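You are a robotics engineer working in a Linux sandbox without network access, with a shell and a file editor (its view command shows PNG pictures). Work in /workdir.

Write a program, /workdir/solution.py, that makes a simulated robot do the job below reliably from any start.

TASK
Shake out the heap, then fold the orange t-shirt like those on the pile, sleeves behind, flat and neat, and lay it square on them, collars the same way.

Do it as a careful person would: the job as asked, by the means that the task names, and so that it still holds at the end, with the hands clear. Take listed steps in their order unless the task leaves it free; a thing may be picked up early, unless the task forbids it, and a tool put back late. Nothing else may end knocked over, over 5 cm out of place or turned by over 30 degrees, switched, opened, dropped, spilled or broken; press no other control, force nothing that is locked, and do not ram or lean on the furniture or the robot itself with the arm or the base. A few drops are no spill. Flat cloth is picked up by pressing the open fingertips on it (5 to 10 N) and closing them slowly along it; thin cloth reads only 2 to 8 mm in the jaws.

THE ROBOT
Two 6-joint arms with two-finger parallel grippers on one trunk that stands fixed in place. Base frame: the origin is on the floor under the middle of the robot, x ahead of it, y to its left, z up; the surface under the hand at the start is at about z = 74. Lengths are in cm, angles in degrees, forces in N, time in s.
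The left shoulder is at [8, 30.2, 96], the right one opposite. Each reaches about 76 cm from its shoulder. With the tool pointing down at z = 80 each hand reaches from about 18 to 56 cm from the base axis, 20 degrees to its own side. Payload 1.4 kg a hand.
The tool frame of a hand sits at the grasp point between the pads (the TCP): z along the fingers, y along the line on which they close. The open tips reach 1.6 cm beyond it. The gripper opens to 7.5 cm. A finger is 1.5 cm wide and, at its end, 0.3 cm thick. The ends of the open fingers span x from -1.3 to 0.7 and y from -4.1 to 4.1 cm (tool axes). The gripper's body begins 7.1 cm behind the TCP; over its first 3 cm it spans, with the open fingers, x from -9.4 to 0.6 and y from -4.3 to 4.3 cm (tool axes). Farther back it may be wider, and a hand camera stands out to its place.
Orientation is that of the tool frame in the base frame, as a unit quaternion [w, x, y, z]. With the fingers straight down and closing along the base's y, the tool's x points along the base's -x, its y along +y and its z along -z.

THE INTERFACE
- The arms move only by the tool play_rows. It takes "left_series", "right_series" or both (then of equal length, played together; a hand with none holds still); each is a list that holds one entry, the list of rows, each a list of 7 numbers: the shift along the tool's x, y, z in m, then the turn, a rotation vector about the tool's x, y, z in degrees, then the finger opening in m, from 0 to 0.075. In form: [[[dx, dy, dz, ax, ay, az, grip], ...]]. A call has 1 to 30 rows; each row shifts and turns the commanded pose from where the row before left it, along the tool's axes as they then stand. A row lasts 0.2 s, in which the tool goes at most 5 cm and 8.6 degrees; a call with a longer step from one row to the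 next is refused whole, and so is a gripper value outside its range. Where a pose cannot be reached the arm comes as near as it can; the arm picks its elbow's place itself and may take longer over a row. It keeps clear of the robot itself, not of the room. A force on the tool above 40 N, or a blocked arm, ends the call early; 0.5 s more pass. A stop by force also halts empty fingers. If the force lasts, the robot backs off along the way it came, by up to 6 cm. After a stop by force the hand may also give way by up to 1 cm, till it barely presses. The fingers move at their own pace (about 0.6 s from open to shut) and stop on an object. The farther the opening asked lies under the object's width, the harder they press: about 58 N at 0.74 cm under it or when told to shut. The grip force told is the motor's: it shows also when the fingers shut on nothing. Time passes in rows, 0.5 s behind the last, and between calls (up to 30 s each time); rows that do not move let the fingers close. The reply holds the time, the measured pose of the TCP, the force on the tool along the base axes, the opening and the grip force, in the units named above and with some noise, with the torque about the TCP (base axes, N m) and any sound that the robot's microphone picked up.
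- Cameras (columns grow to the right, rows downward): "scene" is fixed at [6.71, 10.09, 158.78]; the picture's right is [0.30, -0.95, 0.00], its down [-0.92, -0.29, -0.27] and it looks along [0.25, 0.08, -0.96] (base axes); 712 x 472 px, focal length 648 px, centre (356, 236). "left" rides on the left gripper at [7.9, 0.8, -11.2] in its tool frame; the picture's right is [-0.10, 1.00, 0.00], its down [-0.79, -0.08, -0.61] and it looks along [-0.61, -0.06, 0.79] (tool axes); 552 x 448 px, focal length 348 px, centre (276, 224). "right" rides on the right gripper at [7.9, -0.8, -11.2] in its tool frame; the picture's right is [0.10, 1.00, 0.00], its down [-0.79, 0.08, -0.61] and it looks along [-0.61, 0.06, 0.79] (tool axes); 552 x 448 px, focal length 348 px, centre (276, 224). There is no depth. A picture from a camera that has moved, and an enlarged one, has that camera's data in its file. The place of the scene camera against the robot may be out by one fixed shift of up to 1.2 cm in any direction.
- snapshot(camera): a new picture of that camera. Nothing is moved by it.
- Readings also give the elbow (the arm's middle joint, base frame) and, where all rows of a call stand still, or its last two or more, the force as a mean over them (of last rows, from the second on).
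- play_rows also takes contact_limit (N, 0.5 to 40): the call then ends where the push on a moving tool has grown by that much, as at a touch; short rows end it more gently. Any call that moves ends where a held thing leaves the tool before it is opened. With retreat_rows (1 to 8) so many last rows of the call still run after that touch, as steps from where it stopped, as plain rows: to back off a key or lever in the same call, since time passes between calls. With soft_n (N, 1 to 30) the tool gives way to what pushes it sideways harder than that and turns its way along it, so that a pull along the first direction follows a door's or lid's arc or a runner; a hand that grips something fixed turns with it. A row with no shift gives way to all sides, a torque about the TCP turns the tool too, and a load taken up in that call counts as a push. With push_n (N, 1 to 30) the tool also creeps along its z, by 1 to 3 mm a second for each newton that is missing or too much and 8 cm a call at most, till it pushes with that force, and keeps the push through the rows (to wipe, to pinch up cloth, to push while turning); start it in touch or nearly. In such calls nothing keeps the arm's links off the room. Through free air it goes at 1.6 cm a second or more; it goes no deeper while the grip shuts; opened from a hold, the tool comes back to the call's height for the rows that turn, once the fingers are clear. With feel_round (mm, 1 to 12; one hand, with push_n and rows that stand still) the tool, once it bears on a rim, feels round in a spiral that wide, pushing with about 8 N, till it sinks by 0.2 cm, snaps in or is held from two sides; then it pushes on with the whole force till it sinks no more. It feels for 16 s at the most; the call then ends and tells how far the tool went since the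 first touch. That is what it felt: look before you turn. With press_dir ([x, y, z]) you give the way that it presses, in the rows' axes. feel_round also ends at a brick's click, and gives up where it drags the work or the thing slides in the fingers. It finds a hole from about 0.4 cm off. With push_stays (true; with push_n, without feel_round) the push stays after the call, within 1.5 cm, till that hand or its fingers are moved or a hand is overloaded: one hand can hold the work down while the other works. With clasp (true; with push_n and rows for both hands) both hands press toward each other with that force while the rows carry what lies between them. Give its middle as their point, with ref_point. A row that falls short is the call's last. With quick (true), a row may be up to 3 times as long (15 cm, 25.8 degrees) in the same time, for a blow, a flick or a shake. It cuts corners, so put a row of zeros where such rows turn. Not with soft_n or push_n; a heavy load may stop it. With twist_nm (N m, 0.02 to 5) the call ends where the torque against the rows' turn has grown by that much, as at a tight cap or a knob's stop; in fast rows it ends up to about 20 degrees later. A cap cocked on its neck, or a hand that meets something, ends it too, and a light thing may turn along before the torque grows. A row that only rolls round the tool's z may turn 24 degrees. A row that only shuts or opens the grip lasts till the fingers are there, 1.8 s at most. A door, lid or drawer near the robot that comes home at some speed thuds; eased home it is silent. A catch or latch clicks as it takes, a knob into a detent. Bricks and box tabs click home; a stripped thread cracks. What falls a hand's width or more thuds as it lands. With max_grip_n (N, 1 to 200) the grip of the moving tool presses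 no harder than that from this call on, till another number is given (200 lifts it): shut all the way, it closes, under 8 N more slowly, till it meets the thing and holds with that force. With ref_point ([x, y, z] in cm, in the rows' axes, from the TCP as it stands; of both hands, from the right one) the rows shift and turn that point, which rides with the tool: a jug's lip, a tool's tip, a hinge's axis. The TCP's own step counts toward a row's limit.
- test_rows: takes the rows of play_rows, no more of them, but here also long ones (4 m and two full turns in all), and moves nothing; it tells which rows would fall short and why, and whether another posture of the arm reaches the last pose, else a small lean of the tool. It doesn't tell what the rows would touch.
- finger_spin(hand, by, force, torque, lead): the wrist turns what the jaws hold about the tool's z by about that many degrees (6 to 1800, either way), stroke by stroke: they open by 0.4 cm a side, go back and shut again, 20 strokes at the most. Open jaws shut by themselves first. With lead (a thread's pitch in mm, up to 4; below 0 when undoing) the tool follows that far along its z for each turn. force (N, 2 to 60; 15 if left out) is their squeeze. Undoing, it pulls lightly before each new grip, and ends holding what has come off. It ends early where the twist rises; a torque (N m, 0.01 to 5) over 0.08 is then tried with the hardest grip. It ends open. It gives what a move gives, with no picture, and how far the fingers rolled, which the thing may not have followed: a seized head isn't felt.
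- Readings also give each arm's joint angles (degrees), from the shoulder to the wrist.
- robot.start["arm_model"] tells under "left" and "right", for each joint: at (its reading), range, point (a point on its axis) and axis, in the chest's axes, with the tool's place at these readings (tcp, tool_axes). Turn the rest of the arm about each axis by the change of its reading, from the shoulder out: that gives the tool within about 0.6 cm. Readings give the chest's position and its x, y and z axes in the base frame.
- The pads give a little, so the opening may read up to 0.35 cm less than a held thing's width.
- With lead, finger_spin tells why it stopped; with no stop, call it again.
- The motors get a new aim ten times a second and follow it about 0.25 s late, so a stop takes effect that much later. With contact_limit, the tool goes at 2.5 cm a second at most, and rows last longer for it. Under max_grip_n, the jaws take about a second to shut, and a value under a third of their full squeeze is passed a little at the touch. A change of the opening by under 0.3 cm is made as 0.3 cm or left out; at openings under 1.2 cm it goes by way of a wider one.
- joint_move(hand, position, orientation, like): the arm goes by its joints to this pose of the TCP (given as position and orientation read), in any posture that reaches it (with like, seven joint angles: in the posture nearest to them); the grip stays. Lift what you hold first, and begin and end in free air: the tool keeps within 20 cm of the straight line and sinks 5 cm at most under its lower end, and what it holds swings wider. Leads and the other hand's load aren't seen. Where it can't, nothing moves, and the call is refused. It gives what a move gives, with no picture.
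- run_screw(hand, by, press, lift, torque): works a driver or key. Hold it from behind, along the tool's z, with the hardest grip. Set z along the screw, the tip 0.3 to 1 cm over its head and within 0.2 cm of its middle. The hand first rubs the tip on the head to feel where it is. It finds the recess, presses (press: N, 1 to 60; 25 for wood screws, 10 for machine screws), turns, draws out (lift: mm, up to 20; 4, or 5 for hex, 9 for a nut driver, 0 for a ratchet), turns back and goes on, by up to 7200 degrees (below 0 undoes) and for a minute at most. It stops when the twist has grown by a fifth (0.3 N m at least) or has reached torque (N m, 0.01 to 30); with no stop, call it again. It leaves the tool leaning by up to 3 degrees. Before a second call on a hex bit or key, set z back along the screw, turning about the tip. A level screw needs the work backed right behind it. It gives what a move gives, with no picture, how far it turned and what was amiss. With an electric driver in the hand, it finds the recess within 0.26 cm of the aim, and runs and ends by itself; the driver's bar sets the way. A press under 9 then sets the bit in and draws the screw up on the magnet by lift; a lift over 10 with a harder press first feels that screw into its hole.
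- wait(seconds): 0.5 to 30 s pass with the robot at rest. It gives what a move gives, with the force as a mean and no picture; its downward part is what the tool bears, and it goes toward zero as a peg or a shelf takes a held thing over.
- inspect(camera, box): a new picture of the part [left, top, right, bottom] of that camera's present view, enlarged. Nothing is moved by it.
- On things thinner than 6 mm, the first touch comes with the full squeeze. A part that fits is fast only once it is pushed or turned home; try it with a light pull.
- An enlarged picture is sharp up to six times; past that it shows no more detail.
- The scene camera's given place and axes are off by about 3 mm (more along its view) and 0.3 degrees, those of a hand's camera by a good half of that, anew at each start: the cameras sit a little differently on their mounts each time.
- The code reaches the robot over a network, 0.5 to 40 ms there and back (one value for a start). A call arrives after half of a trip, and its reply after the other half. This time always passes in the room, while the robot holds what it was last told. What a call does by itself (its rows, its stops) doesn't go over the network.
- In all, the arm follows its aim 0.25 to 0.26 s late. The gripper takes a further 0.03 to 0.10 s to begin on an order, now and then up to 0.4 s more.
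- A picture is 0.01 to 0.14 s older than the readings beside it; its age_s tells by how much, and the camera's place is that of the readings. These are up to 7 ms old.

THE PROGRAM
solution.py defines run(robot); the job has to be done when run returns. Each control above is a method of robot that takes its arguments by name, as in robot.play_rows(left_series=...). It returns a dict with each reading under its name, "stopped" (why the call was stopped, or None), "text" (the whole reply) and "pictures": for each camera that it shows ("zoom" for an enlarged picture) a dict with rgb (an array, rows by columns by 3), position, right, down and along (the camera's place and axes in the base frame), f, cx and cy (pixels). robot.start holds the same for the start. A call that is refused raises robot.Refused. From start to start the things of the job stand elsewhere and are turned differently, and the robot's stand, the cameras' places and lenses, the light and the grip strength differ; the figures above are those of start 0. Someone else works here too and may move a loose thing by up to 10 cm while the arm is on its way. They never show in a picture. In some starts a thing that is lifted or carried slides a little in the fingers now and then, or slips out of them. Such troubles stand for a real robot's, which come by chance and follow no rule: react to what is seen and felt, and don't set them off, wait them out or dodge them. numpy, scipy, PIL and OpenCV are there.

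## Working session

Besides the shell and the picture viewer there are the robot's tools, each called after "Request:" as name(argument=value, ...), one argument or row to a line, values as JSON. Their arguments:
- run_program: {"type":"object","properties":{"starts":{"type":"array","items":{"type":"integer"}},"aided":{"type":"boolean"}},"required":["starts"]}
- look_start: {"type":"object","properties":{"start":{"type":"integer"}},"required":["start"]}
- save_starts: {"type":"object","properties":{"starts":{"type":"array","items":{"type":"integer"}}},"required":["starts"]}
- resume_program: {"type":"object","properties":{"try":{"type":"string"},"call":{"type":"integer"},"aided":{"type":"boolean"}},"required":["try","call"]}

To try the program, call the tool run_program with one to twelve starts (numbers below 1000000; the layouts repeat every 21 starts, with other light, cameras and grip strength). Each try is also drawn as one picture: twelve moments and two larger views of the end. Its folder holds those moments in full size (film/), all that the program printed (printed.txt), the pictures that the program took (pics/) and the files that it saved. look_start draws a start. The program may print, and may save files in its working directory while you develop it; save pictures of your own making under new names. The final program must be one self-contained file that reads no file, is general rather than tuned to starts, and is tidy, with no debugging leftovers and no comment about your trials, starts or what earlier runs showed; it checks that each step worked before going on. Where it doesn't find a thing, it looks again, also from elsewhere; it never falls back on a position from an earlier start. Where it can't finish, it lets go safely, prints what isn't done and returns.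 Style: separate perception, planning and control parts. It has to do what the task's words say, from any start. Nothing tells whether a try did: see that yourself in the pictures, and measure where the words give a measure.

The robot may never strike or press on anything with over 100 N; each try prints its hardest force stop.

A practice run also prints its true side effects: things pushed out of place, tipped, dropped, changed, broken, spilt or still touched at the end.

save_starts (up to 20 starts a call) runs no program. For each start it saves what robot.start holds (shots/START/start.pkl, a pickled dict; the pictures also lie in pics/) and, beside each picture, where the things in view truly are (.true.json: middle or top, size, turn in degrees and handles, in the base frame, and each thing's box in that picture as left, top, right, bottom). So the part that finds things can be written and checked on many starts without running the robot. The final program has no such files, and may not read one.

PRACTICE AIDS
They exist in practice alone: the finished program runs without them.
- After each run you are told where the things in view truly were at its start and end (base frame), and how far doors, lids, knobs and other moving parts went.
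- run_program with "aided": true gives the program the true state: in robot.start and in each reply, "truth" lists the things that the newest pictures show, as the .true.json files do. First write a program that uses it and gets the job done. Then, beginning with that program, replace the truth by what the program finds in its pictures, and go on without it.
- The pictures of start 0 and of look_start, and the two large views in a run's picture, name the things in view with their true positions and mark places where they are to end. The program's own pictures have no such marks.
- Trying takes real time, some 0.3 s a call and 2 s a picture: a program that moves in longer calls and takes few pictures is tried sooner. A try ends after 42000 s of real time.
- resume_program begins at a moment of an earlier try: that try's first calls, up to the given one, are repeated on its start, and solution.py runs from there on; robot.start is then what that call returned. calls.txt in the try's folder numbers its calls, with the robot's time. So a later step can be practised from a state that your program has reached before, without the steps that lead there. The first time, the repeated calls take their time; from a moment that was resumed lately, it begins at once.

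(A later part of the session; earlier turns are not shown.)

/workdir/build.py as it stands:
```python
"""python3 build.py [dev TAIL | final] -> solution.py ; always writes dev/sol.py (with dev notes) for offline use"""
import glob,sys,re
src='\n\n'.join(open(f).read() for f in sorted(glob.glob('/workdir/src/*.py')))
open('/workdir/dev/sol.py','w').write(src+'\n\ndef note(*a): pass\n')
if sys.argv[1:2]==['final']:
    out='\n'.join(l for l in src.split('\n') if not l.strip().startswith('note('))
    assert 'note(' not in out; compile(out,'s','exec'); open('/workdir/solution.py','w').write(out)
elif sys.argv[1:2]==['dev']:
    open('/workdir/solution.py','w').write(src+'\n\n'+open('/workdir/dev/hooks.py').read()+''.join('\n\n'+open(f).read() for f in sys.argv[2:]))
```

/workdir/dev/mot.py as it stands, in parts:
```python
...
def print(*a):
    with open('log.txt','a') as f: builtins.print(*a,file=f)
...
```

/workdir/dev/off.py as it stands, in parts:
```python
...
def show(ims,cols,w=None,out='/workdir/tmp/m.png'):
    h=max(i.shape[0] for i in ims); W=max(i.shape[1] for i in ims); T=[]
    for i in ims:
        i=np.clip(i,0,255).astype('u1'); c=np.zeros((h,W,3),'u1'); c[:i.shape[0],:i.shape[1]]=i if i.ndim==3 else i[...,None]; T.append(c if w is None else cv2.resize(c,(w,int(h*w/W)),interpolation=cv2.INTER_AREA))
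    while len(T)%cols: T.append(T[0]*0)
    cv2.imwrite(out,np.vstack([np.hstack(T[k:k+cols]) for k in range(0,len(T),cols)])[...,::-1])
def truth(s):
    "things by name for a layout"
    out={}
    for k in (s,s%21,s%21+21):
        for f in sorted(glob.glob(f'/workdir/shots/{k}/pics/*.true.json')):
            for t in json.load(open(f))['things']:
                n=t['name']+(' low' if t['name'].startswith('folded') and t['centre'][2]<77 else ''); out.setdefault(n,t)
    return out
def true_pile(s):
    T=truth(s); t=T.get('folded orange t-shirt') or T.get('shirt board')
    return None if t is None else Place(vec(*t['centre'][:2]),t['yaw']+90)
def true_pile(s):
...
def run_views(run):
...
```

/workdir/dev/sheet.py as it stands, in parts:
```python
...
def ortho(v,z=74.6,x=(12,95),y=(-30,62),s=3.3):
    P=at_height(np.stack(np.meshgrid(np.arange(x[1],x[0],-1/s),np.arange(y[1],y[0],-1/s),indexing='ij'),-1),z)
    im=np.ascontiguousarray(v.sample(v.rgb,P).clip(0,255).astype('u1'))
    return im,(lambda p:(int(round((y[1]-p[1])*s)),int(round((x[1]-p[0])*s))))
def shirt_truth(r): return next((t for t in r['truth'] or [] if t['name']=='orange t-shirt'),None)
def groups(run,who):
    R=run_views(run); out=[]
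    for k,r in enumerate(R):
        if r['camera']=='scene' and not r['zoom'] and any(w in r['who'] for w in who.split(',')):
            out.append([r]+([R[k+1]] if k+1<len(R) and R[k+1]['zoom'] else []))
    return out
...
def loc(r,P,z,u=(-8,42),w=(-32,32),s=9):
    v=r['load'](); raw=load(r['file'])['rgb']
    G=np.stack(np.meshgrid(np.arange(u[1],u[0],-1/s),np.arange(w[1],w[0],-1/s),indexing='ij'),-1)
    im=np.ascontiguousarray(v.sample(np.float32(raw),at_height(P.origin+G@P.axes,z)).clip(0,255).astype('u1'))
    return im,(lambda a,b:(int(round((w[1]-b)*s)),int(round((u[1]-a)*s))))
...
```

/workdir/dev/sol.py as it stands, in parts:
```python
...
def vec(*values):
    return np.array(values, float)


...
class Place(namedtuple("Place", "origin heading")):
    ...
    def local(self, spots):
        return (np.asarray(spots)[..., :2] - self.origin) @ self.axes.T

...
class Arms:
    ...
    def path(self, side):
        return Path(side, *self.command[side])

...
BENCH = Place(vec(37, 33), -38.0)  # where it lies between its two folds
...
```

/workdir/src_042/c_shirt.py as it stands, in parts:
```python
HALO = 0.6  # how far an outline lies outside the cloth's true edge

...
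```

```bash
cd /workdir; sed -i 's/^HALO = 0.6/HALO = 0.3/' src/c_shirt.py; python3 build.py; cat > tmp/pileshape.py <<'E'
import sys; sys.path.insert(0,'/workdir/dev')
from sheet import *
for s in range(21):
    T=truth(s); print(s,[(n[:6],t['centre'][:2],t['yaw']+90) for n,t in T.items() if n.startswith(('folded','shirt board'))])
ims=[]
for run in ('042_start85','042_start84','042_start81','041_start74','042_start86','038_start55'):
    R=run_views(run); T=true_pile(int(run.split('start')[1]))
    for r in [R[0],[r for r in R if r['camera']=='right'][0]]:
        im,px=loc(r,T,78.3,(-25,25),(-21,21),7); cv2.rectangle(im,px(18.6,14.3),px(-18.6,-14.3),(0,255,255),1); ims.append(im)
show(ims,6)
E
rm -f tmp/m.png; python3 tmp/pileshape.py
```

```text
0 []
1 [('folded', [45.9, -33.7], 11.0), ('folded', [45.2, -33.2], 8.0)]
2 [('folded', [50.0, -36.1], -5.0), ('folded', [49.5, -35.5], -8.0), ('shirt ', [49.9, -35.9], -6.0)]
3 [('folded', [49.6, -30.2], 17.0), ('folded', [48.8, -29.8], 14.0), ('shirt ', [49.4, -30.0], 15.0)]
4 []
5 [('folded', [46.4, -31.7], 13.0), ('folded', [45.7, -31.3], 11.0), ('shirt ', [46.2, -31.5], 12.0)]
6 []
7 [('folded', [40.9, -32.3], 2.0), ('folded', [40.3, -31.7], -1.0), ('shirt ', [40.8, -32.0], 1.0)]
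8 [('folded', [42.7, -32.8], 5.0), ('folded', [42.1, -32.3], 2.0), ('shirt ', [42.6, -32.6], 4.0)]
9 [('folded', [49.4, -35.4], -19.0), ('folded', [49.0, -34.6], -21.0), ('shirt ', [49.4, -35.1], -20.0)]
10 [('folded', [58.8, -26.4], 20.0), ('folded', [58.1, -26.1], 18.0), ('shirt ', [58.6, -26.3], 19.0)]
11 [('folded', [43.7, -33.5], -8.0), ('folded', [43.1, -32.8], -11.0)]
12 [('folded', [20.4, -62.9], -62.0), ('folded', [20.6, -62.1], -64.0), ('shirt ', [20.5, -62.7], -63.0)]
13 [('folded', [43.3, -32.0], 11.0), ('folded', [42.6, -31.5], 8.0), ('shirt ', [43.1, -31.8], 9.0)]
14 [('folded', [42.6, -34.0], 9.0), ('folded', [41.9, -33.6], 7.0), ('shirt ', [42.4, -33.8], 8.0)]
15 [('folded', [49.1, -33.3], -9.0), ('folded', [48.6, -32.6], -11.0), ('shirt ', [49.0, -33.0], -10.0)]
16 [('folded', [50.0, -31.1], 20.0), ('folded', [49.2, -30.8], 17.0), ('shirt ', [49.7, -30.9], 19.0)]
17 []
18 [('folded', [39.6, -36.6], 13.0), ('folded', [38.9, -36.1], 10.0), ('shirt ', [39.4, -36.4], 12.0)]
19 [('folded', [46.1, -31.6], 24.0), ('folded', [45.4, -31.3], 22.0), ('shirt ', [45.9, -31.4], 23.0)]
20 []
```

View /workdir/tmp/m.png

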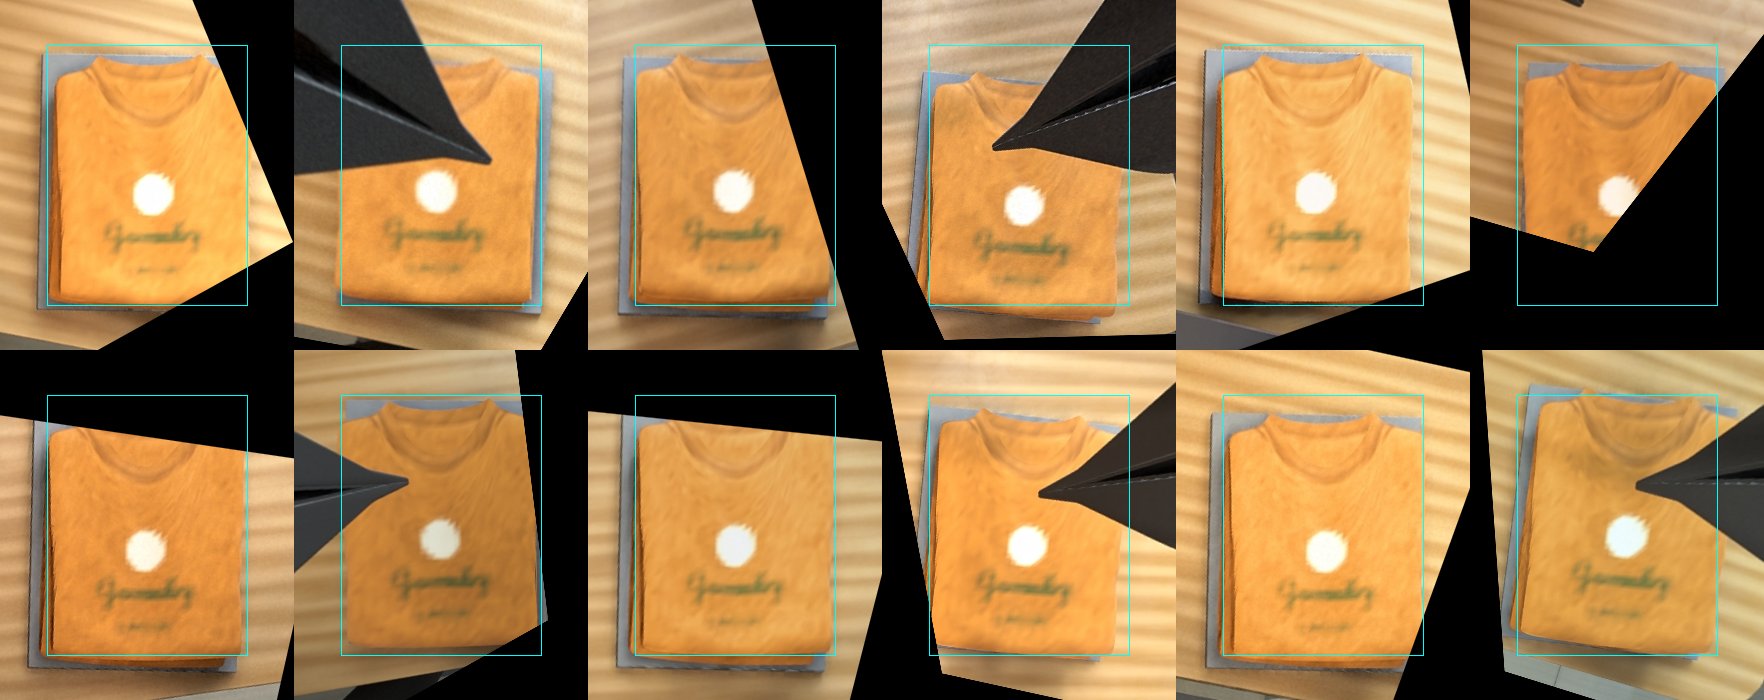

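```bash
cd /workdir; cat tmp/pk.py; rm -f tmp/m.png; python3 tmp/pk.py 042_start79 042_start81 042_start82 042_start84 042_start86 042_start87; grep -h "spread\|LOCAL\| laid\|half\|ridge" runs/042_start8{2,6,7}/log.txt | grep -v "^#" | cut -c1-220; grep -h "   spread" runs/04[12]_start*/log.txt
```

```text
import sys; sys.path.insert(0,'/workdir/dev')
from sheet import *
ims=[]
for run in sys.argv[1:]:
    R=run_views(run)
    rs=[r for r in R if r['camera']=='scene' and not r['zoom'] and ('check' in r['who'] or '_check' in r['who'])]
    if not rs: continue
    r=rs[0]
    T=[x for x in r['truth'] if x['name'].startswith('folded') and x['centre'][2]>77]
    P=Place(vec(*T[0]['centre'][:2]),T[0]['yaw']+90) if T else pile_of(r)
    im=on_pile(r,P,s=10,z=80.5); cv2.putText(im,run.split('start')[1],(4,14),0,.5,(255,255,255),1); ims.append(im)
show(ims,min(3,len(ims)))
   spread (21.8,16.9,-0.1) 45.8 [46.9 -0.3]
   ridge Ridge(half=np.float64(20.585165492298255), twists=(np.float64(94.06524427200617), np.float64(84.19776861987191)))
   half (35.3,34.3,-37.6) 35.74 -24.45 23.42 -36.63 15.35 -0.2
   half (35.3,34.3,-37.7) 35.66 -24.45 23.43 -36.66 15.35 -0.2
   ridge Ridge(half=np.float64(13.19349470041765), twists=(np.float64(-111.59486996136899), np.float64(-68.66205720367658)))
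   LOCAL laid own [[11.9, 5.8], [11.0, -7.7], [1.6, 1.9], [0.8, -0.1], [15.4, 0.2]] box [[15.0, -11.8], [13.1, 14.8], [-16.4, 12.1], [-16.6, -13.7]] 0.29 84.8
   laid [0. 0. 0.]
   LOCAL free own [[11.9, 5.8], [11.2, -7.4], [1.6, 1.9], [0.8, -0.1], [15.5, 0.4]] box [[14.6, -13.9], [13.1, 14.8], [-16.4, 12.1], [-16.4, -14.5]] 0.3 84.8
   LOCAL end own [[11.8, 5.6], [10.6, -7.6], [1.4, 2.0], [0.4, -0.0], [15.2, 0.0]] box [[-16.2, -14.8], [13.9, -14.2], [13.2, 14.6], [-16.4, 12.7]] 0.3 84.8
   spread (21.3,16.3,3.6) 44.88 None
   spread (23.3,13.1,5.6) None [33.4 -1.5]
   spread (21.8,12.8,-2.2) None [34.2 -1.6]
   spread (20.8,16.8,-0.0) 44.05 [45.2  0. ]
   ridge Ridge(half=np.float64(19.998674911577183), twists=(np.float64(93.59061871700754), np.float64(86.11673677014369)))
   half (35.4,34.2,-37.9) 36.9 -24.04 23.38 -39.91 15.89 -0.21
   half (35.4,34.2,-37.9) 36.91 -24.04 23.33 -39.94 15.89 -0.21
   ridge Ridge(half=np.float64(13.169506443788151), twists=(np.float64(-95.02151856125775), np.float64(-65.75684299996094)))
   LOCAL laid own [[11.6, 4.5], [7.0, -10.4], [5.9, 1.5], [5.4, 9.0], [17.1, 1.7]] box [[15.5, -12.7], [13.8, 16.3], [-18.9, 10.0], [-18.6, -11.5]] 0.3 82.6
   laid [ 0.2 -0.4  0.5]
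   LOCAL free own [[11.5, 4.6], [7.0, -10.3], [6.0, 1.5], [5.4, 9.0], [17.2, 1.8]] box [[14.6, -13.9], [13.8, 16.4], [-18.8, 10.2], [-18.2, -12.5]] 0.3 82.6
   LOCAL end own [[11.0, 4.2], [6.1, -10.6], [5.4, 1.2], [4.9, 8.7], [16.6, 1.2]] box [[13.7, -14.4], [13.5, 15.8], [-19.3, 10.2], [-19.0, -12.6]] 0.3 82.6
   spread (22.1,16.6,-3.8) 46.43 [45.3  0.3]
   ridge Ridge(half=np.float64(21.75750391644407), twists=(np.float64(85.26077341105088), np.float64(95.35874161670756)))
   half (34.7,34.8,-41.5) 36.78 -23.93 23.71 -39.97 15.1 1.25
   half (35.0,34.6,-39.4) 36.72 -23.29 24.07 -38.89 14.92 0.74
   ridge Ridge(half=np.float64(11.602343899715796), twists=(np.float64(-114.40957322583625), np.float64(-73.13811177104463)))
   LOCAL laid own [[12.7, 2.5], [11.8, -6.4], [9.5, -12.8], [6.7, 2.2], [17.9, 2.7]] box [[16.7, -12.8], [15.1, 14.0], [-16.6, 9.6], [-16.3, -11.7]] 0.29 83.8
   laid [ 1.4 -0.1  0. ]
   LOCAL laid own [[11.6, 3.7], [10.9, -6.7], [8.1, -13.6], [6.6, 3.1], [16.7, 1.8]] box [[14.9, -13.8], [13.9, 14.4], [-19.0, 8.4], [-17.2, -12.0]] 0.29 84.5
   laid [ 0.8 -0.7  0.5]
   LOCAL free own [[11.6, 3.7], [10.8, -6.6], [8.1, -18.6], [6.6, 3.1], [16.7, 1.8]] box [[15.0, -13.7], [13.9, 14.5], [-19.2, 8.4], [-17.1, -12.5]] 0.3 84.4
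   LOCAL end own [[11.2, 3.6], [10.6, -6.6], [7.8, -18.7], [6.2, 2.9], [16.4, 1.9]] box [[-17.3, -12.9], [14.8, -13.8], [13.3, 14.4], [-19.6, 8.0]] 0.3 84.4
   spread (21.0,12.0,-10.6) None None
   spread (26.3,21.1,16.5) None None
   spread (23.3,16.0,5.0) 46.8 None
   spread (21.9,10.0,-1.8) None None
   spread (20.6,16.1,4.0) None None
   spread (28.0,22.2,20.1) None None
   spread (21.8,16.7,-4.9) 44.54 None
   spread (31.9,23.6,-26.1) None None
   spread (24.8,15.3,-0.3) 45.81 [47.4  0.1]
   spread (22.3,15.5,2.0) 46.11 None
   spread (21.1,13.0,11.6) None [35.6  3.3]
   spread (21.2,14.7,1.3) 46.33 [41.9 -0.4]
   spread (20.3,14.6,3.0) None None
   spread (21.1,17.0,-0.5) 44.3 [45.7 -2.3]
   spread (22.3,15.6,1.3) 46.08 None
   spread (23.6,16.9,3.8) None [40.8  3.7]
   spread (20.2,16.6,-0.7) 46.06 [48.9 -0.7]
   spread (22.5,15.1,2.1) 46.61 None
   spread (23.7,13.8,4.4) None [38.4  2.2]
   spread (24.0,14.3,-6.2) None [41.2 -1.8]
   spread (22.6,15.4,-0.4) 46.8 [47.2  0.7]
   spread (22.6,16.6,0.5) 45.81 [46.9 -0. ]
   spread (21.8,16.9,-0.1) 45.8 [46.9 -0.3]
   spread (21.3,15.1,-0.2) 45.8 None
   spread (23.3,14.6,-1.8) None None
   spread (23.7,15.9,1.1) 46.57 [47.3 -0.4]
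   spread (25.9,15.5,0.3) None None
   spread (26.9,15.5,0.4) None [41.2 -0.7]
   spread (21.3,16.3,3.6) 44.88 None
   spread (23.3,13.1,5.6) None [33.4 -1.5]
   spread (21.8,12.8,-2.2) None [34.2 -1.6]
   spread (20.8,16.8,-0.0) 44.05 [45.2  0. ]
   spread (22.1,16.6,-3.8) 46.43 [45.3  0.3]
```

View /workdir/tmp/m.png

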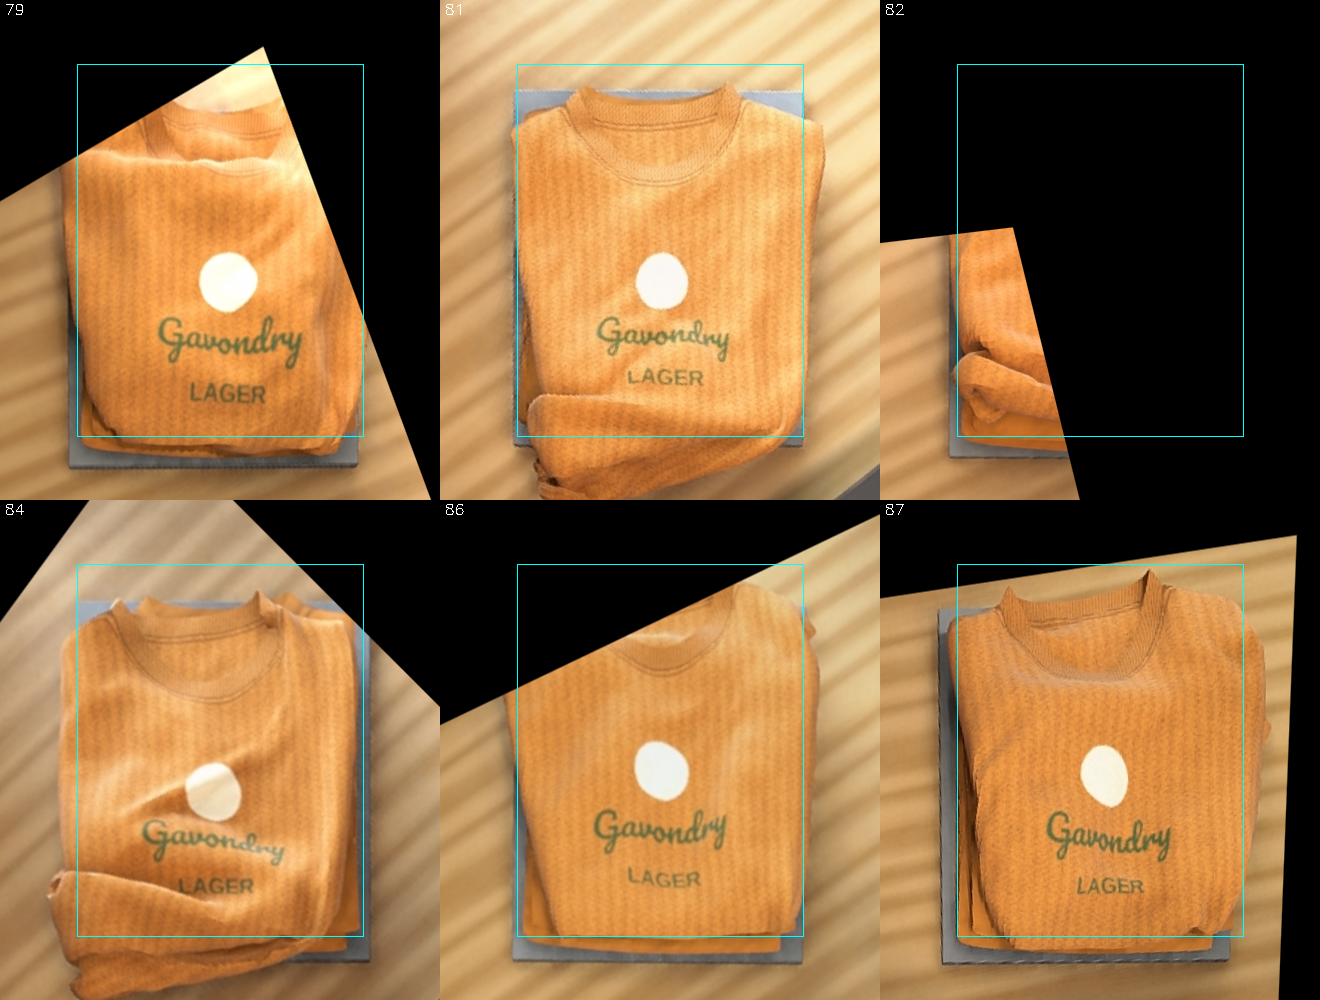

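```bash
cd /workdir; for r in 042_start79 042_start81 042_start82 042_start84 042_start86 042_start87; do echo == $r $(grep "side line" runs/$r/log.txt); grep -E "^#.*(take_side_line|lay_on_pile)|hover" runs/$r/log.txt | sed -n '/take_side_line/,$p' | sed -E 's/e\[[^]]*\] [0-9]+d //g' | cut -c1-200 | head -12; done; grep -c push_pile runs/042_start*/log.txt; cat tmp/bench.py
```

```text
== 042_start79 side line {'left': 1.8, 'right': 28.6}
#225 [press_and_close<pinch<take_side_line] 185s t=373.9 | l [29.  22.8 76.1] F[-1  1 18] g0.26 | r [46.9  4.9 76. ] F[-4 -6 10] g0.67
#226 [carry<take_side_line<lay_on_pile] 71s t=378.3 | l [ 31.1  25.8 122.5] F[ 0  2 -3] g0.26 | r [ 51.4   9.4 119.2] F[-1 -2 -4] g0.42
#227 [carry<lay_on_pile<fold] 60s t=382.4 | l [ 42.7  -4.7 126. ] F[ 4 -1  3] g0.26 | r [ 64.7 -17.8 125. ] F[-9  0 -5] g0.42
#228 [carry<lay_on_pile<fold] 25s t=384.4 | l [ 37.6 -12.6 125.3] F[ 2 -1  0] g0.26 | r [ 62.6 -26.2 126. ] F[-8  2 -6] g0.42
#229 [carry<lay_on_pile<fold] 82s t=391.0 | l [ 34.  -21.   86.5] F[-3  9 -1] g0.26 | r [ 59.7 -33.7  85.9] F[-12   6   0] g0.38
#230 [carry<lay_on_pile<fold] 15s t=392.1 | l [ 33.2 -23.1  83.1] F[-1  4  2] g0.26 | r [ 58.5 -35.7  82.5] F[-10   5   0] g0.38
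#234 [carry<lay_on_pile<fold] 40s t=395.3 | l [ 40.1  -8.2 119.4] F[ 2 -2  1] g0.26 | r [ 64.4 -21.2 118. ] F[ 1  1 -2] g0.38
#235 [carry<lay_on_pile<fold] 15s t=397.2 | l [ 36.6 -11.4 125. ] F[ 0  1 -4] g0.26 | r [ 61.5 -25.1 124.5] F[3 0 0] g0.38
#236 [carry<lay_on_pile<fold] 63s t=403.9 | l [ 31.2 -22.4  82.7] F[-4  9  0] g0.26 | r [ 56.1 -35.5  82.8] F[-1  1  1] g0.38
#240 [let_go<lay_on_pile<fold] 18s t=405.4 | l [ 31.1 -22.3  87.5] F[ 1  0 -3] g3.04 | r [ 57.7 -35.7  88.2] F[ 0  1 -1] g2.98
== 042_start81 side line {'left': 1.8, 'right': 26.0}
#215 [press_and_close<pinch<take_side_line] 176s t=321.0 | l [26.6 21.9 75.9] F[ 0  1 12] g0.41 | r [44.1  5.  75.7] F[-1  2 10] g0.63
#216 [carry<take_side_line<lay_on_pile] 76s t=325.2 | l [ 29.   26.6 122.4] F[ 1  1 -5] g0.37 | r [ 47.8  11.3 120.3] F[-1  1 -2] g0.33
#217 [carry<lay_on_pile<fold] 58s t=329.3 | l [ 37.6  -4.2 125.3] F[ 5 -1  4] g0.33 | r [ 54.7 -21.1 127. ] F[-7  2 -8] g0.33
#218 [carry<lay_on_pile<fold] 26s t=331.2 | l [ 31.4 -11.1 125.5] F[ 2 -1 -5] g0.33 | r [ 50.2 -27.9 126.8] F[3 1 5] g0.33
#219 [carry<lay_on_pile<fold] 90s t=337.7 | l [ 23.7 -20.9  83. ] F[-1  9  0] g0.33 | r [ 42.8 -37.7  82.4] F[0 1 1] g0.33
#223 [carry<lay_on_pile<fold] 48s t=341.0 | l [ 34.2  -7.4 119.2] F[ 1 -2 -2] g0.33 | r [ 52.7 -23.5 119.2] F[-1  2 -1] g0.33
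#224 [carry<lay_on_pile<fold] 22s t=343.0 | l [ 33.7 -11.2 125. ] F[ 8 -7  6] g0.33 | r [ 51.4 -29.2 125.8] F[-2  3 -3] g0.3
#225 [carry<lay_on_pile<fold] 71s t=349.7 | l [ 25.9 -20.4  85.7] F[0 0 2] g0.33 | r [ 45.1 -37.1  84.3] F[-2  2  1] g0.3
#226 [carry<lay_on_pile<fold] 10s t=350.4 | l [ 24.8 -21.3  83.2] F[ 0  7 -2] g0.3 | r [ 44.  -38.3  82.3] F[-2  1  2] g0.3
#230 [let_go<lay_on_pile<fold] 20s t=352.0 | l [ 25.1 -21.4  89. ] F[0 1 0] g3.0 | r [ 46.1 -39.2  88.8] F[0 0 0] g3.0
== 042_start82 side line {'left': 1.8, 'right': 28.6}
#128 [press_and_close<pinch<take_side_line] 278s t=198.1 | l [28.  21.1 76.1] F[-1  1 14] g0.64 | r [48.7  5.7 76.2] F[ 1  3 12] g0.64
#129 [carry<take_side_line<lay_on_pile] 128s t=202.1 | l [ 30.5  25.7 122. ] F[ 2  2 -2] g0.35 | r [ 51.6  10.  119.9] F[ 1  1 -1] g0.6
#130 [carry<lay_on_pile<fold] 93s t=205.6 | l [ 38.9  -4.4 125.9] F[ 5 -3  6] g0.35 | r [ 60.4 -19.1 126.8] F[-8  1 -7] g0.6
#131 [carry<lay_on_pile<fold] 49s t=207.6 | l [ 33.7 -11.8 126. ] F[ 2  0 -4] g0.35 | r [ 56.9 -26.5 127.4] F[-5  3 -4] g0.6
#132 [carry<lay_on_pile<fold] 197s t=214.0 | l [ 29.1 -22.8  83.4] F[ 2 -2  2] g0.35 | r [ 53.  -36.8  82.2] F[-9  5  0] g0.35
#135 [let_go<lay_on_pile<fold] 54s t=215.5 | l [ 28.4 -23.8  89.6] F[ 0  2 -1] g3.04 | r [ 54.2 -37.7  88.4] F[ 1  0 -2] g2.94
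== 042_start84 side line {'left': 1.8, 'right': 28.6}
#167 [press_and_close<pinch<take_side_line] 85s t=279.3 | l [27.9 21.7 75.8] F[ 0 -1 10] g0.45 | r [47.5  4.  76. ] F[ 1  1 10] g0.24
#168 [carry<take_side_line<lay_on_pile] 84s t=283.5 | l [ 30.2  26.6 122.5] F[ 0 -2 -4] g0.45 | r [ 51.    9.6 120.8] F[5 4 4] g0.21
#169 [carry<lay_on_pile<fold] 59s t=286.7 | l [ 44.4 -13.4 124.9] F[-2  9 -5] g0.45 | r [ 62.6 -32.8 127.2] F[-8  2 -6] g0.21
#170 [carry<lay_on_pile<fold] 35s t=288.7 | l [ 37.2 -19.  125.5] F[ 1 10 -5] g0.45 | r [ 57.7 -39.2 125.8] F[-2  2 -3] g0.21
#171 [carry<lay_on_pile<fold] 132s t=295.4 | l [ 30.7 -26.8  83.6] F[-4  9  1] g0.38 | r [ 49.4 -47.7  82.5] F[2 1 1] g0.21
#175 [carry<lay_on_pile<fold] 99s t=299.7 | l [ 41.1 -16.9 117.3] F[  4 -10   2] g0.38 | r [ 61.1 -36.  118.6] F[ 0  1 -3] g0.21
#176 [carry<lay_on_pile<fold] 28s t=301.5 | l [ 38.2 -18.4 125.6] F[ 0 11 -4] g0.38 | r [ 58.8 -39.3 125.9] F[ 5 -2  4] g0.17
#177 [carry<lay_on_pile<fold] 135s t=308.2 | l [ 31.7 -25.8  83.4] F[ 4 -4  2] g0.35 | r [ 50.5 -47.2  82.2] F[-10   8  -1] g0.17
#180 [let_go<lay_on_pile<fold] 28s t=309.7 | l [ 30.7 -25.   87.6] F[ 1  1 -2] g3.04 | r [ 52.2 -48.8  88.5] F[ 1  0 -2] g2.97
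== 042_start86 side line {'left': 1.8, 'right': 28.6}
#192 [press_and_close<pinch<take_side_line] 187s t=314.2 | l [28.  22.6 75.8] F[ 0 -1 13] g0.35 | r [47.4  5.4 76. ] F[-2  0 10] g0.7
#193 [carry<take_side_line<lay_on_pile] 72s t=318.0 | l [ 30.6  26.5 122.3] F[ 1  2 -2] g0.32 | r [ 50.8   9.7 119.3] F[ 0  1 -2] g0.67
#194 [carry<lay_on_pile<fold] 44s t=320.8 | l [ 42.5  -9.6 124.8] F[-3  8 -6] g0.32 | r [ 63.1 -26.  126.2] F[-8  1 -8] g0.64
#195 [carry<lay_on_pile<fold] 111s t=327.4 | l [ 37.8 -13.7 126.7] F[ 2 -2  2] g0.29 | r [ 59.7 -31.8 125.6] F[5 0 5] g0.67
#196 [carry<lay_on_pile<fold] 19s t=329.0 | l [ 37.2 -14.3 126.5] F[-3  2 -6] g0.29 | r [ 59.2 -32.6 125.7] F[5 0 4] g0.67
#197 [carry<lay_on_pile<fold] 124s t=335.6 | l [ 30.4 -24.2  83. ] F[-1  6  0] g0.26 | r [ 52.8 -42.2  82.3] F[-10   6  -1] g0.64
#200 [let_go<lay_on_pile<fold] 26s t=337.1 | l [ 30.4 -25.5  91.4] F[-2  5  1] g2.96 | r [ 54.5 -43.1  90.2] F[-5  2  0] g3.02
== 042_start87 side line {'left': 1.8, 'right': 26.0}
#146 [press_and_close<pinch<take_side_line] 111s t=233.7 | l [29.7 23.4 76.3] F[-1  0 17] g0.21 | r [45.2  6.5 75.7] F[-2 -2 10] g0.53
#147 [carry<take_side_line<lay_on_pile] 140s t=237.7 | l [ 30.6  27.2 122.3] F[ 1  1 -2] g0.21 | r [ 49.2  11.5 118.2] F[ 0  1 -3] g0.48
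#148 [carry<lay_on_pile<fold] 96s t=240.9 | l [ 34.4  -5.7 125.5] F[ 5 -3  4] g0.21 | r [ 55.8 -14.6 125.9] F[-7  1 -8] g0.48
#149 [carry<lay_on_pile<fold] 49s t=242.8 | l [ 30.1 -13.5 126.5] F[ 0  5 -6] g0.21 | r [ 54.3 -22.8 126.4] F[-8  4 -8] g0.48
#150 [carry<lay_on_pile<fold] 180s t=249.5 | l [ 29.2 -25.4  83. ] F[ 4 -5  2] g0.21 | r [ 52.7 -32.2  83.2] F[-9  4  1] g0.46
#153 [carry<lay_on_pile<fold] 114s t=252.8 | l [ 32.3  -9.6 120. ] F[-1 -1 -1] g0.21 | r [ 55.2 -17.8 118.6] F[-2  1 -4] g0.46
#154 [carry<lay_on_pile<fold] 54s t=254.7 | l [ 29.3 -14.  125.7] F[ 3 -4  4] g0.21 | r [ 53.9 -22.8 125. ] F[-2  1 -3] g0.46
#155 [carry<lay_on_pile<fold] 199s t=261.2 | l [ 28.  -25.2  83.3] F[-3  9  0] g0.21 | r [ 51.4 -32.5  83. ] F[-9  4  1] g0.44
#158 [let_go<lay_on_pile<fold] 49s t=262.7 | l [ 27.4 -25.9  90.5] F[-1  3 -1] g3.0 | r [ 52.6 -33.6  88.7] F[-1  2 -1] g2.94
runs/042_start76/log.txt:0
runs/042_start77/log.txt:2
runs/042_start78/log.txt:0
runs/042_start79/log.txt:33
runs/042_start80/log.txt:0
runs/042_start81/log.txt:20
runs/042_start82/log.txt:66
runs/042_start83/log.txt:0
runs/042_start84/log.txt:20
runs/042_start85/log.txt:0
runs/042_start86/log.txt:22
runs/042_start87/log.txt:80
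import sys; sys.path.insert(0,'/workdir/dev')
from sheet import *
import glob,os
ims=[]
for d in sorted(glob.glob('/workdir/runs/'+sys.argv[1]+'_start*')):
    run=os.path.basename(d)
    try: G=groups(run,'locate_top')
    except Exception as e: continue
    for g in G[:1]:
        r=g[0]; im,px=loc(r,BENCH,74.8,(-8,44),(-40,40),6); t=shirt_truth(r); v=r['load']()
        print(run,[np.round(BENCH.local(vec(*c)),1).tolist()+[c[2]] for c in t['own_corners']+[t['neck']]],t['top_z'],t['lies_open'])
        for i,c in enumerate(t['own_corners']+[t['neck']]):
            cv2.circle(im,px(*BENCH.local(vec(*c))),4,[(0,0,255),(0,160,255),(0,160,0),(0,255,0),(255,255,255)][i],-1)
        cv2.putText(im,run.split('start')[1]+' #%d'%r['call'],(4,14),0,.5,(255,255,255),1); ims.append(im)
show(ims,3)
```

```bash
cd /workdir; tail -22 runs/042_start77/log.txt | cut -c1-260; for s in 79 81 82 84 86 87; do echo == $s; grep -E "^   (push \[|pile|top dot)|see .* P7[579]" runs/042_start$s/log.txt | sed -E 's/ T \[\[.*top [0-9.]+//; s/ P7[57] \[[^]]*\] [-0-9.]+//g' | awk '/push \[/||/pile/||/top dot/{print; next} /P7[89]/{sub(/.*P7[89]/,"   TRUE"); if($0!=l)print; l=$0}' | tr -s ' ' | tr '\n' ';' | cut -c1-1500; echo; done
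```

```text
#105 see right
#106 see right(zoom)
   pile (41.9,-34.7,3.8) 0.48
#107 [travel<look_at<fit_pile] 4s t=169.8 | r [ 48.8 -47.  108.6] e[-0.7  0.9 -0.4] 4d F[-6  2 -5] g0.0
#108 see right
   lettering 4.79 0.74
   pile (41.8,-34.4,5.1) 0.83
   dot 0.0 [ 23.2 -50.6  78.9]
#109 [travel<look_down<find_top_dot] 3s t=172.1 | r [ 38.8 -35.2  87.6] e[-0.4 -0.5  0.7] 4d F[ 0 -1  2] g7.5
#110 see right
   dot 1.1 [ 39.7 -34.6  78.9]
   top dot [-2.  -0.1]
   push [-16.  -15.5   0.    1.   27. ] (46.4,-19.4,-35.0) 0.72
   push cost 9.02
WARN reach travel<_feel_table<push_pile right [ 28.8 -56.4  79.5] 3 -5.4
#111 [travel<_feel_table<push_pile] 4s t=175.7 | r [ 28.6 -56.4  80.4] e[-0.1  0.   0.9] 3d F[-4  6  0] g0.0
    ! right hand out of reach, approached as far as the arm can: row 11 (row 11: joint 4 at its end (1 is at the shoulder); short by 0.9 cm and 2.0 degrees)
   TROUBLE push a move ended early: out of reach
WARN reach move_pile<fold right [ 28.6 -56.4  88. ] 3 -15.3
#112 [move_pile<fold] 1s t=176.4 | r [ 28.6 -56.4  80.8] e[-0.   0.  -7.2] 0d F[ 3 -4 -1] g0.0
    ! right hand out of reach, approached as far as the arm can: row 1 (row 1: joint 4 at its end (1 is at the shoulder); short by 3.0 cm and 0.0 degrees)
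TROUBLE a move ended early: out of reach
== 79
 pile (49.8,-31.2,18.8) 0.78; pile (49.8,-31.3,18.9) 0.77; top dot [-2.6 0.5]; push [-16. -15.5 0. 1. 25. ] (49.6,-16.4,-18.3) 6.53; pile (49.3,-15.9,-15.2) 0.69; top dot [-2.8 -0.3]; push [-19. 13. 1. 0. 9.] (54.7,-18.4,-27.8) 2.97; pile (55.1,-18.1,-24.7) 0.69; top dot [-3.1 -0.3]; pile (54.9,-17.9,-23.1) 0.68; pile (54.7,-18.2,-24.2) 0.73; top dot [-4.1 -0.6]; push [-16. 15.5 0. -1. 29. ] (53.6,-34.5,18.8) 13.03; pile (53.9,-36.0,13.6) 0.7;

== 81
 pile (38.3,-35.9,10.8) 0.77; pile (38.2,-35.9,10.6) 0.9; top dot [-1.3 0.3]; push [16. 15.5 0. -1. 5. ] (39.8,-38.3,3.2) 240.0; pile (38.7,-38.3,5.7) 0.88; top dot [-1.4 0.4]; push [-16. -15.5 0. 1. 31. ] (45.1,-20.9,-40.3) 0.34; pile (45.8,-20.1,-38.3) 0.9; top dot [-1.4 -0.2]; pile (44.4,-19.8,-37.3) 0.92;

== 82
 pile (46.1,-32.0,23.4) 0.52; pile (46.4,-31.5,19.8) 0.52; top dot [-3. -0.2]; push [16. 15.5 0. -1. 11. ] (47.3,-38.1,3.5) 246.7; pile (47.5,-38.4,4.0) 0.5; top dot [-3.4 -0.4]; push [-12. -15.5 0. 1. 27. ] (51.5,-20.5,-32.8) 0.52; pile (50.3,-19.1,-28.1) 0.7; top dot [-2.7 -0. ]; pile (50.4,-19.0,-27.4) 0.72; pile (50.4,-19.1,-27.4) 0.74; top dot [-3.1 -0.5]; push [-16. 15.5 0. -1. 33. ] (49.4,-37.9,21.7) 21.53; pile (50.4,-39.5,14.4) 0.43; pile (50.5,-39.5,14.7) 0.75; top dot [-3.4 -0.8]; push [ -4. -15.5 0. 1. 9. ] (48.5,-31.6,9.2) 11.79; pile (50.4,-32.3,5.5) 0.48; pile (50.5,-32.4,4.9) 0.66; top dot [-3.5 -0.4]; push [-16. 15.5 0. -1. 9. ] (51.1,-37.6,18.3) 26.76; pile (50.9,-37.2,17.0) 0.46; pile (51.0,-37.3,16.4) 0.75; top dot [-2.9 -0.9]; push [ -4. -15.5 0. 1. 11. ] (49.0,-27.5,9.7) 20.75; pile (49.1,-27.3,7.2) 0.52; top dot [-3.4 -1.4]; push [-16. 15.5 0. -1. 11. ] (50.6,-34.6,23.6) 14.02; pile (51.7,-32.7,24.6) 0.52; top dot [-3.3 -1.3];

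== 84
 pile (47.6,-39.2,-19.4) 0.46; pile (47.5,-39.1,-18.9) 0.72; pile (47.7,-39.1,-18.7) 0.69; top dot [-2.8 -0.3]; push [-16. -15.5 0. 1. 19. ] (53.4,-30.0,-46.9) 1.07; pile (52.9,-29.2,-45.0) 0.73; top dot [-2.9 -0.4]; pile (51.8,-26.7,-42.0) 0.76; pile (51.7,-26.8,-42.3) 0.74; top dot [-2.3 -0.7]; push [-16. 15.5 0. -1. 17. ] (47.5,-37.7,-17.1) 1.25; pile (45.7,-36.8,-20.4) 0.81; top dot [-1.6 -0.5];

== 86
 pile (49.9,-36.1,-7.6) 0.73; pile (49.9,-36.0,-7.0) 0.75; top dot [-3. 0.]; push [-16. -15.5 0. 1. 21. ] (54.2,-24.7,-38.2) 1.27; pile (53.8,-24.0,-36.5) 0.82; top dot [-3.1 -0.6]; pile (53.3,-24.5,-37.9) 0.9; pile (53.2,-24.5,-38.0) 0.9; top dot [-3. 0.]; push [-16. 15.5 0. -1. 21. ] (48.5,-35.5,-6.8) 0.54; pile (48.3,-36.4,-9.1) 0.84; top dot [-3.1 -0.1];

== 87
 pile (48.8,-29.9,14.2) 0.69; pile (48.7,-29.9,13.7) 0.75; top dot [-2.2 0.3]; push [-16. -15.5 0. 1. 21. ] (49.4,-17.4,-17.4) 8.41; pile (48.3,-17.0,-14.7) 0.75; top dot [-2.8 -0.1]; push [-19. 13. 1. 0. 9.] (53.7,-19.2,-27.4) 2.27; pile (48.2,-17.0,-14.2) 0.76; top dot [-2.8 -0.1]; push [-19. 13. 1. 0. 11.] (54.9,-19.8,-29.7) 2.38; pile (48.3,-17.1,-14.7) 0.74; top dot [-3. 0.]; push [-19. 13. 1. 0. 9.] (53.7,-19.2,-27.3) 2.29; pile (48.2,-17.0,-14.2) 0.75; top dot [-2.8 -0.1]; push [-19. 13. 1. 0. 11.] (54.9,-19.8,-29.7) 2.37; pile (48.3,-17.1,-14.7) 0.74; top dot [-3. 0.]; pile (48.1,-17.5,-15.1) 0.86; pile (48.1,-17.5,-15.0) 0.85; top dot [-3.3 0.3]; push [-16. 15.5 0. -1. 21. ] (48.3,-29.2,16.2) 0.77; pile (48.4,-22.7,-2.0) 0.87; top dot [-3.4 0.4]; push [-12. 15.5 0. -1. 11. ] (49.0,-30.0,12.9) 0.17; pile (48.9,-28.7,9.0) 0.87; top dot [-2.9 0.1]; push [-16. 15.5 0. -1. 2. ] (49.4,-29.6,12.0) 0.32; pile (48.9,-28.8,9.1) 0.87; top dot [-2.9 0.1]; push [-16. 15.5 0. -1. 2. ] (49.4,-29.7,12.1) 0.3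; pile (49.0,-28.9,9.4) 0.7; top dot [-2.9 0.1]; push [-16. 15.5 0. -1. 2. ] (49.4,-29.8,12.4) 0.26; pile (49.0,-29.1,10.1) 0.66; top dot [-2.8 0.1];
```

```bash
cd /workdir; cat > tmp/bench2.py <<'E'
import sys; sys.path.insert(0,'/workdir/dev')
from sheet import *
ims=[[],[]]
for run in sys.argv[1:]:
    G=groups(run,'locate_top')
    for k,g in enumerate((G[0],G[-1])):
        r=g[0]; im,px=ortho(r['load'](),x=(14,84),y=(-36,56),s=3.3); t=shirt_truth(r)
        if t:
            for i,c in enumerate(t['own_corners']+[t['neck']]): cv2.circle(im,px(c),3,[(0,0,255),(0,160,255),(0,160,0),(0,255,0),(255,255,255)][i],-1)
            print(run,k,[np.round(BENCH.local(vec(*c)),1).tolist() for c in t['own_corners']+[t['neck']]],t['top_z'])
        cv2.putText(im,run.split('start')[1]+' #%d'%r['call'],(4,14),0,.5,(255,255,255),1); ims[k].append(im)
show(ims[0]+ims[1],len(ims[0]))
E
rm -f tmp/m.png; python3 tmp/bench2.py 042_start79 042_start81 042_start82 042_start84 042_start86 042_start87
```

```text
042_start79 0 [[28.6, 21.9], [28.3, -24.2], [21.6, -23.6], [20.2, 24.9], [32.1, -1.6]] 77.1
042_start79 1 [[28.6, 21.9], [27.3, -18.5], [21.6, -17.6], [20.2, 24.9], [32.3, -1.1]] 78.9
042_start81 0 [[23.7, 22.7], [24.3, -22.4], [21.6, -21.5], [18.8, 24.5], [32.6, -2.6]] 78.1
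042_start81 1 [[23.7, 22.7], [24.5, -20.7], [21.5, -21.2], [18.8, 24.5], [32.6, -2.6]] 78.4
042_start82 0 [[29.0, 20.5], [25.8, -21.1], [23.2, -28.2], [21.4, 26.5], [32.6, 0.6]] 76.1
042_start82 1 [[29.0, 20.5], [24.4, -18.6], [21.0, -22.5], [21.4, 26.5], [32.6, 0.6]] 78.2
042_start84 0 [[23.6, 19.1], [24.1, -21.6], [16.1, -23.4], [21.1, 25.4], [32.0, -0.0]] 78.0
042_start84 1 [[23.6, 19.1], [24.1, -21.6], [16.1, -23.4], [21.1, 25.4], [32.0, -0.0]] 78.0
042_start86 0 [[24.9, 21.9], [22.5, -21.9], [18.4, -27.6], [23.1, 25.3], [33.9, -0.5]] 77.8
042_start86 1 [[24.9, 21.9], [22.5, -21.9], [18.4, -27.6], [23.1, 25.3], [33.9, -0.5]] 77.8
042_start87 0 [[27.2, 20.7], [23.2, -20.2], [21.5, -20.0], [20.8, 29.4], [33.0, -0.6]] 77.1
042_start87 1 [[27.2, 20.7], [24.8, -17.7], [22.5, -16.4], [20.8, 29.4], [33.4, -0.2]] 78.2
```

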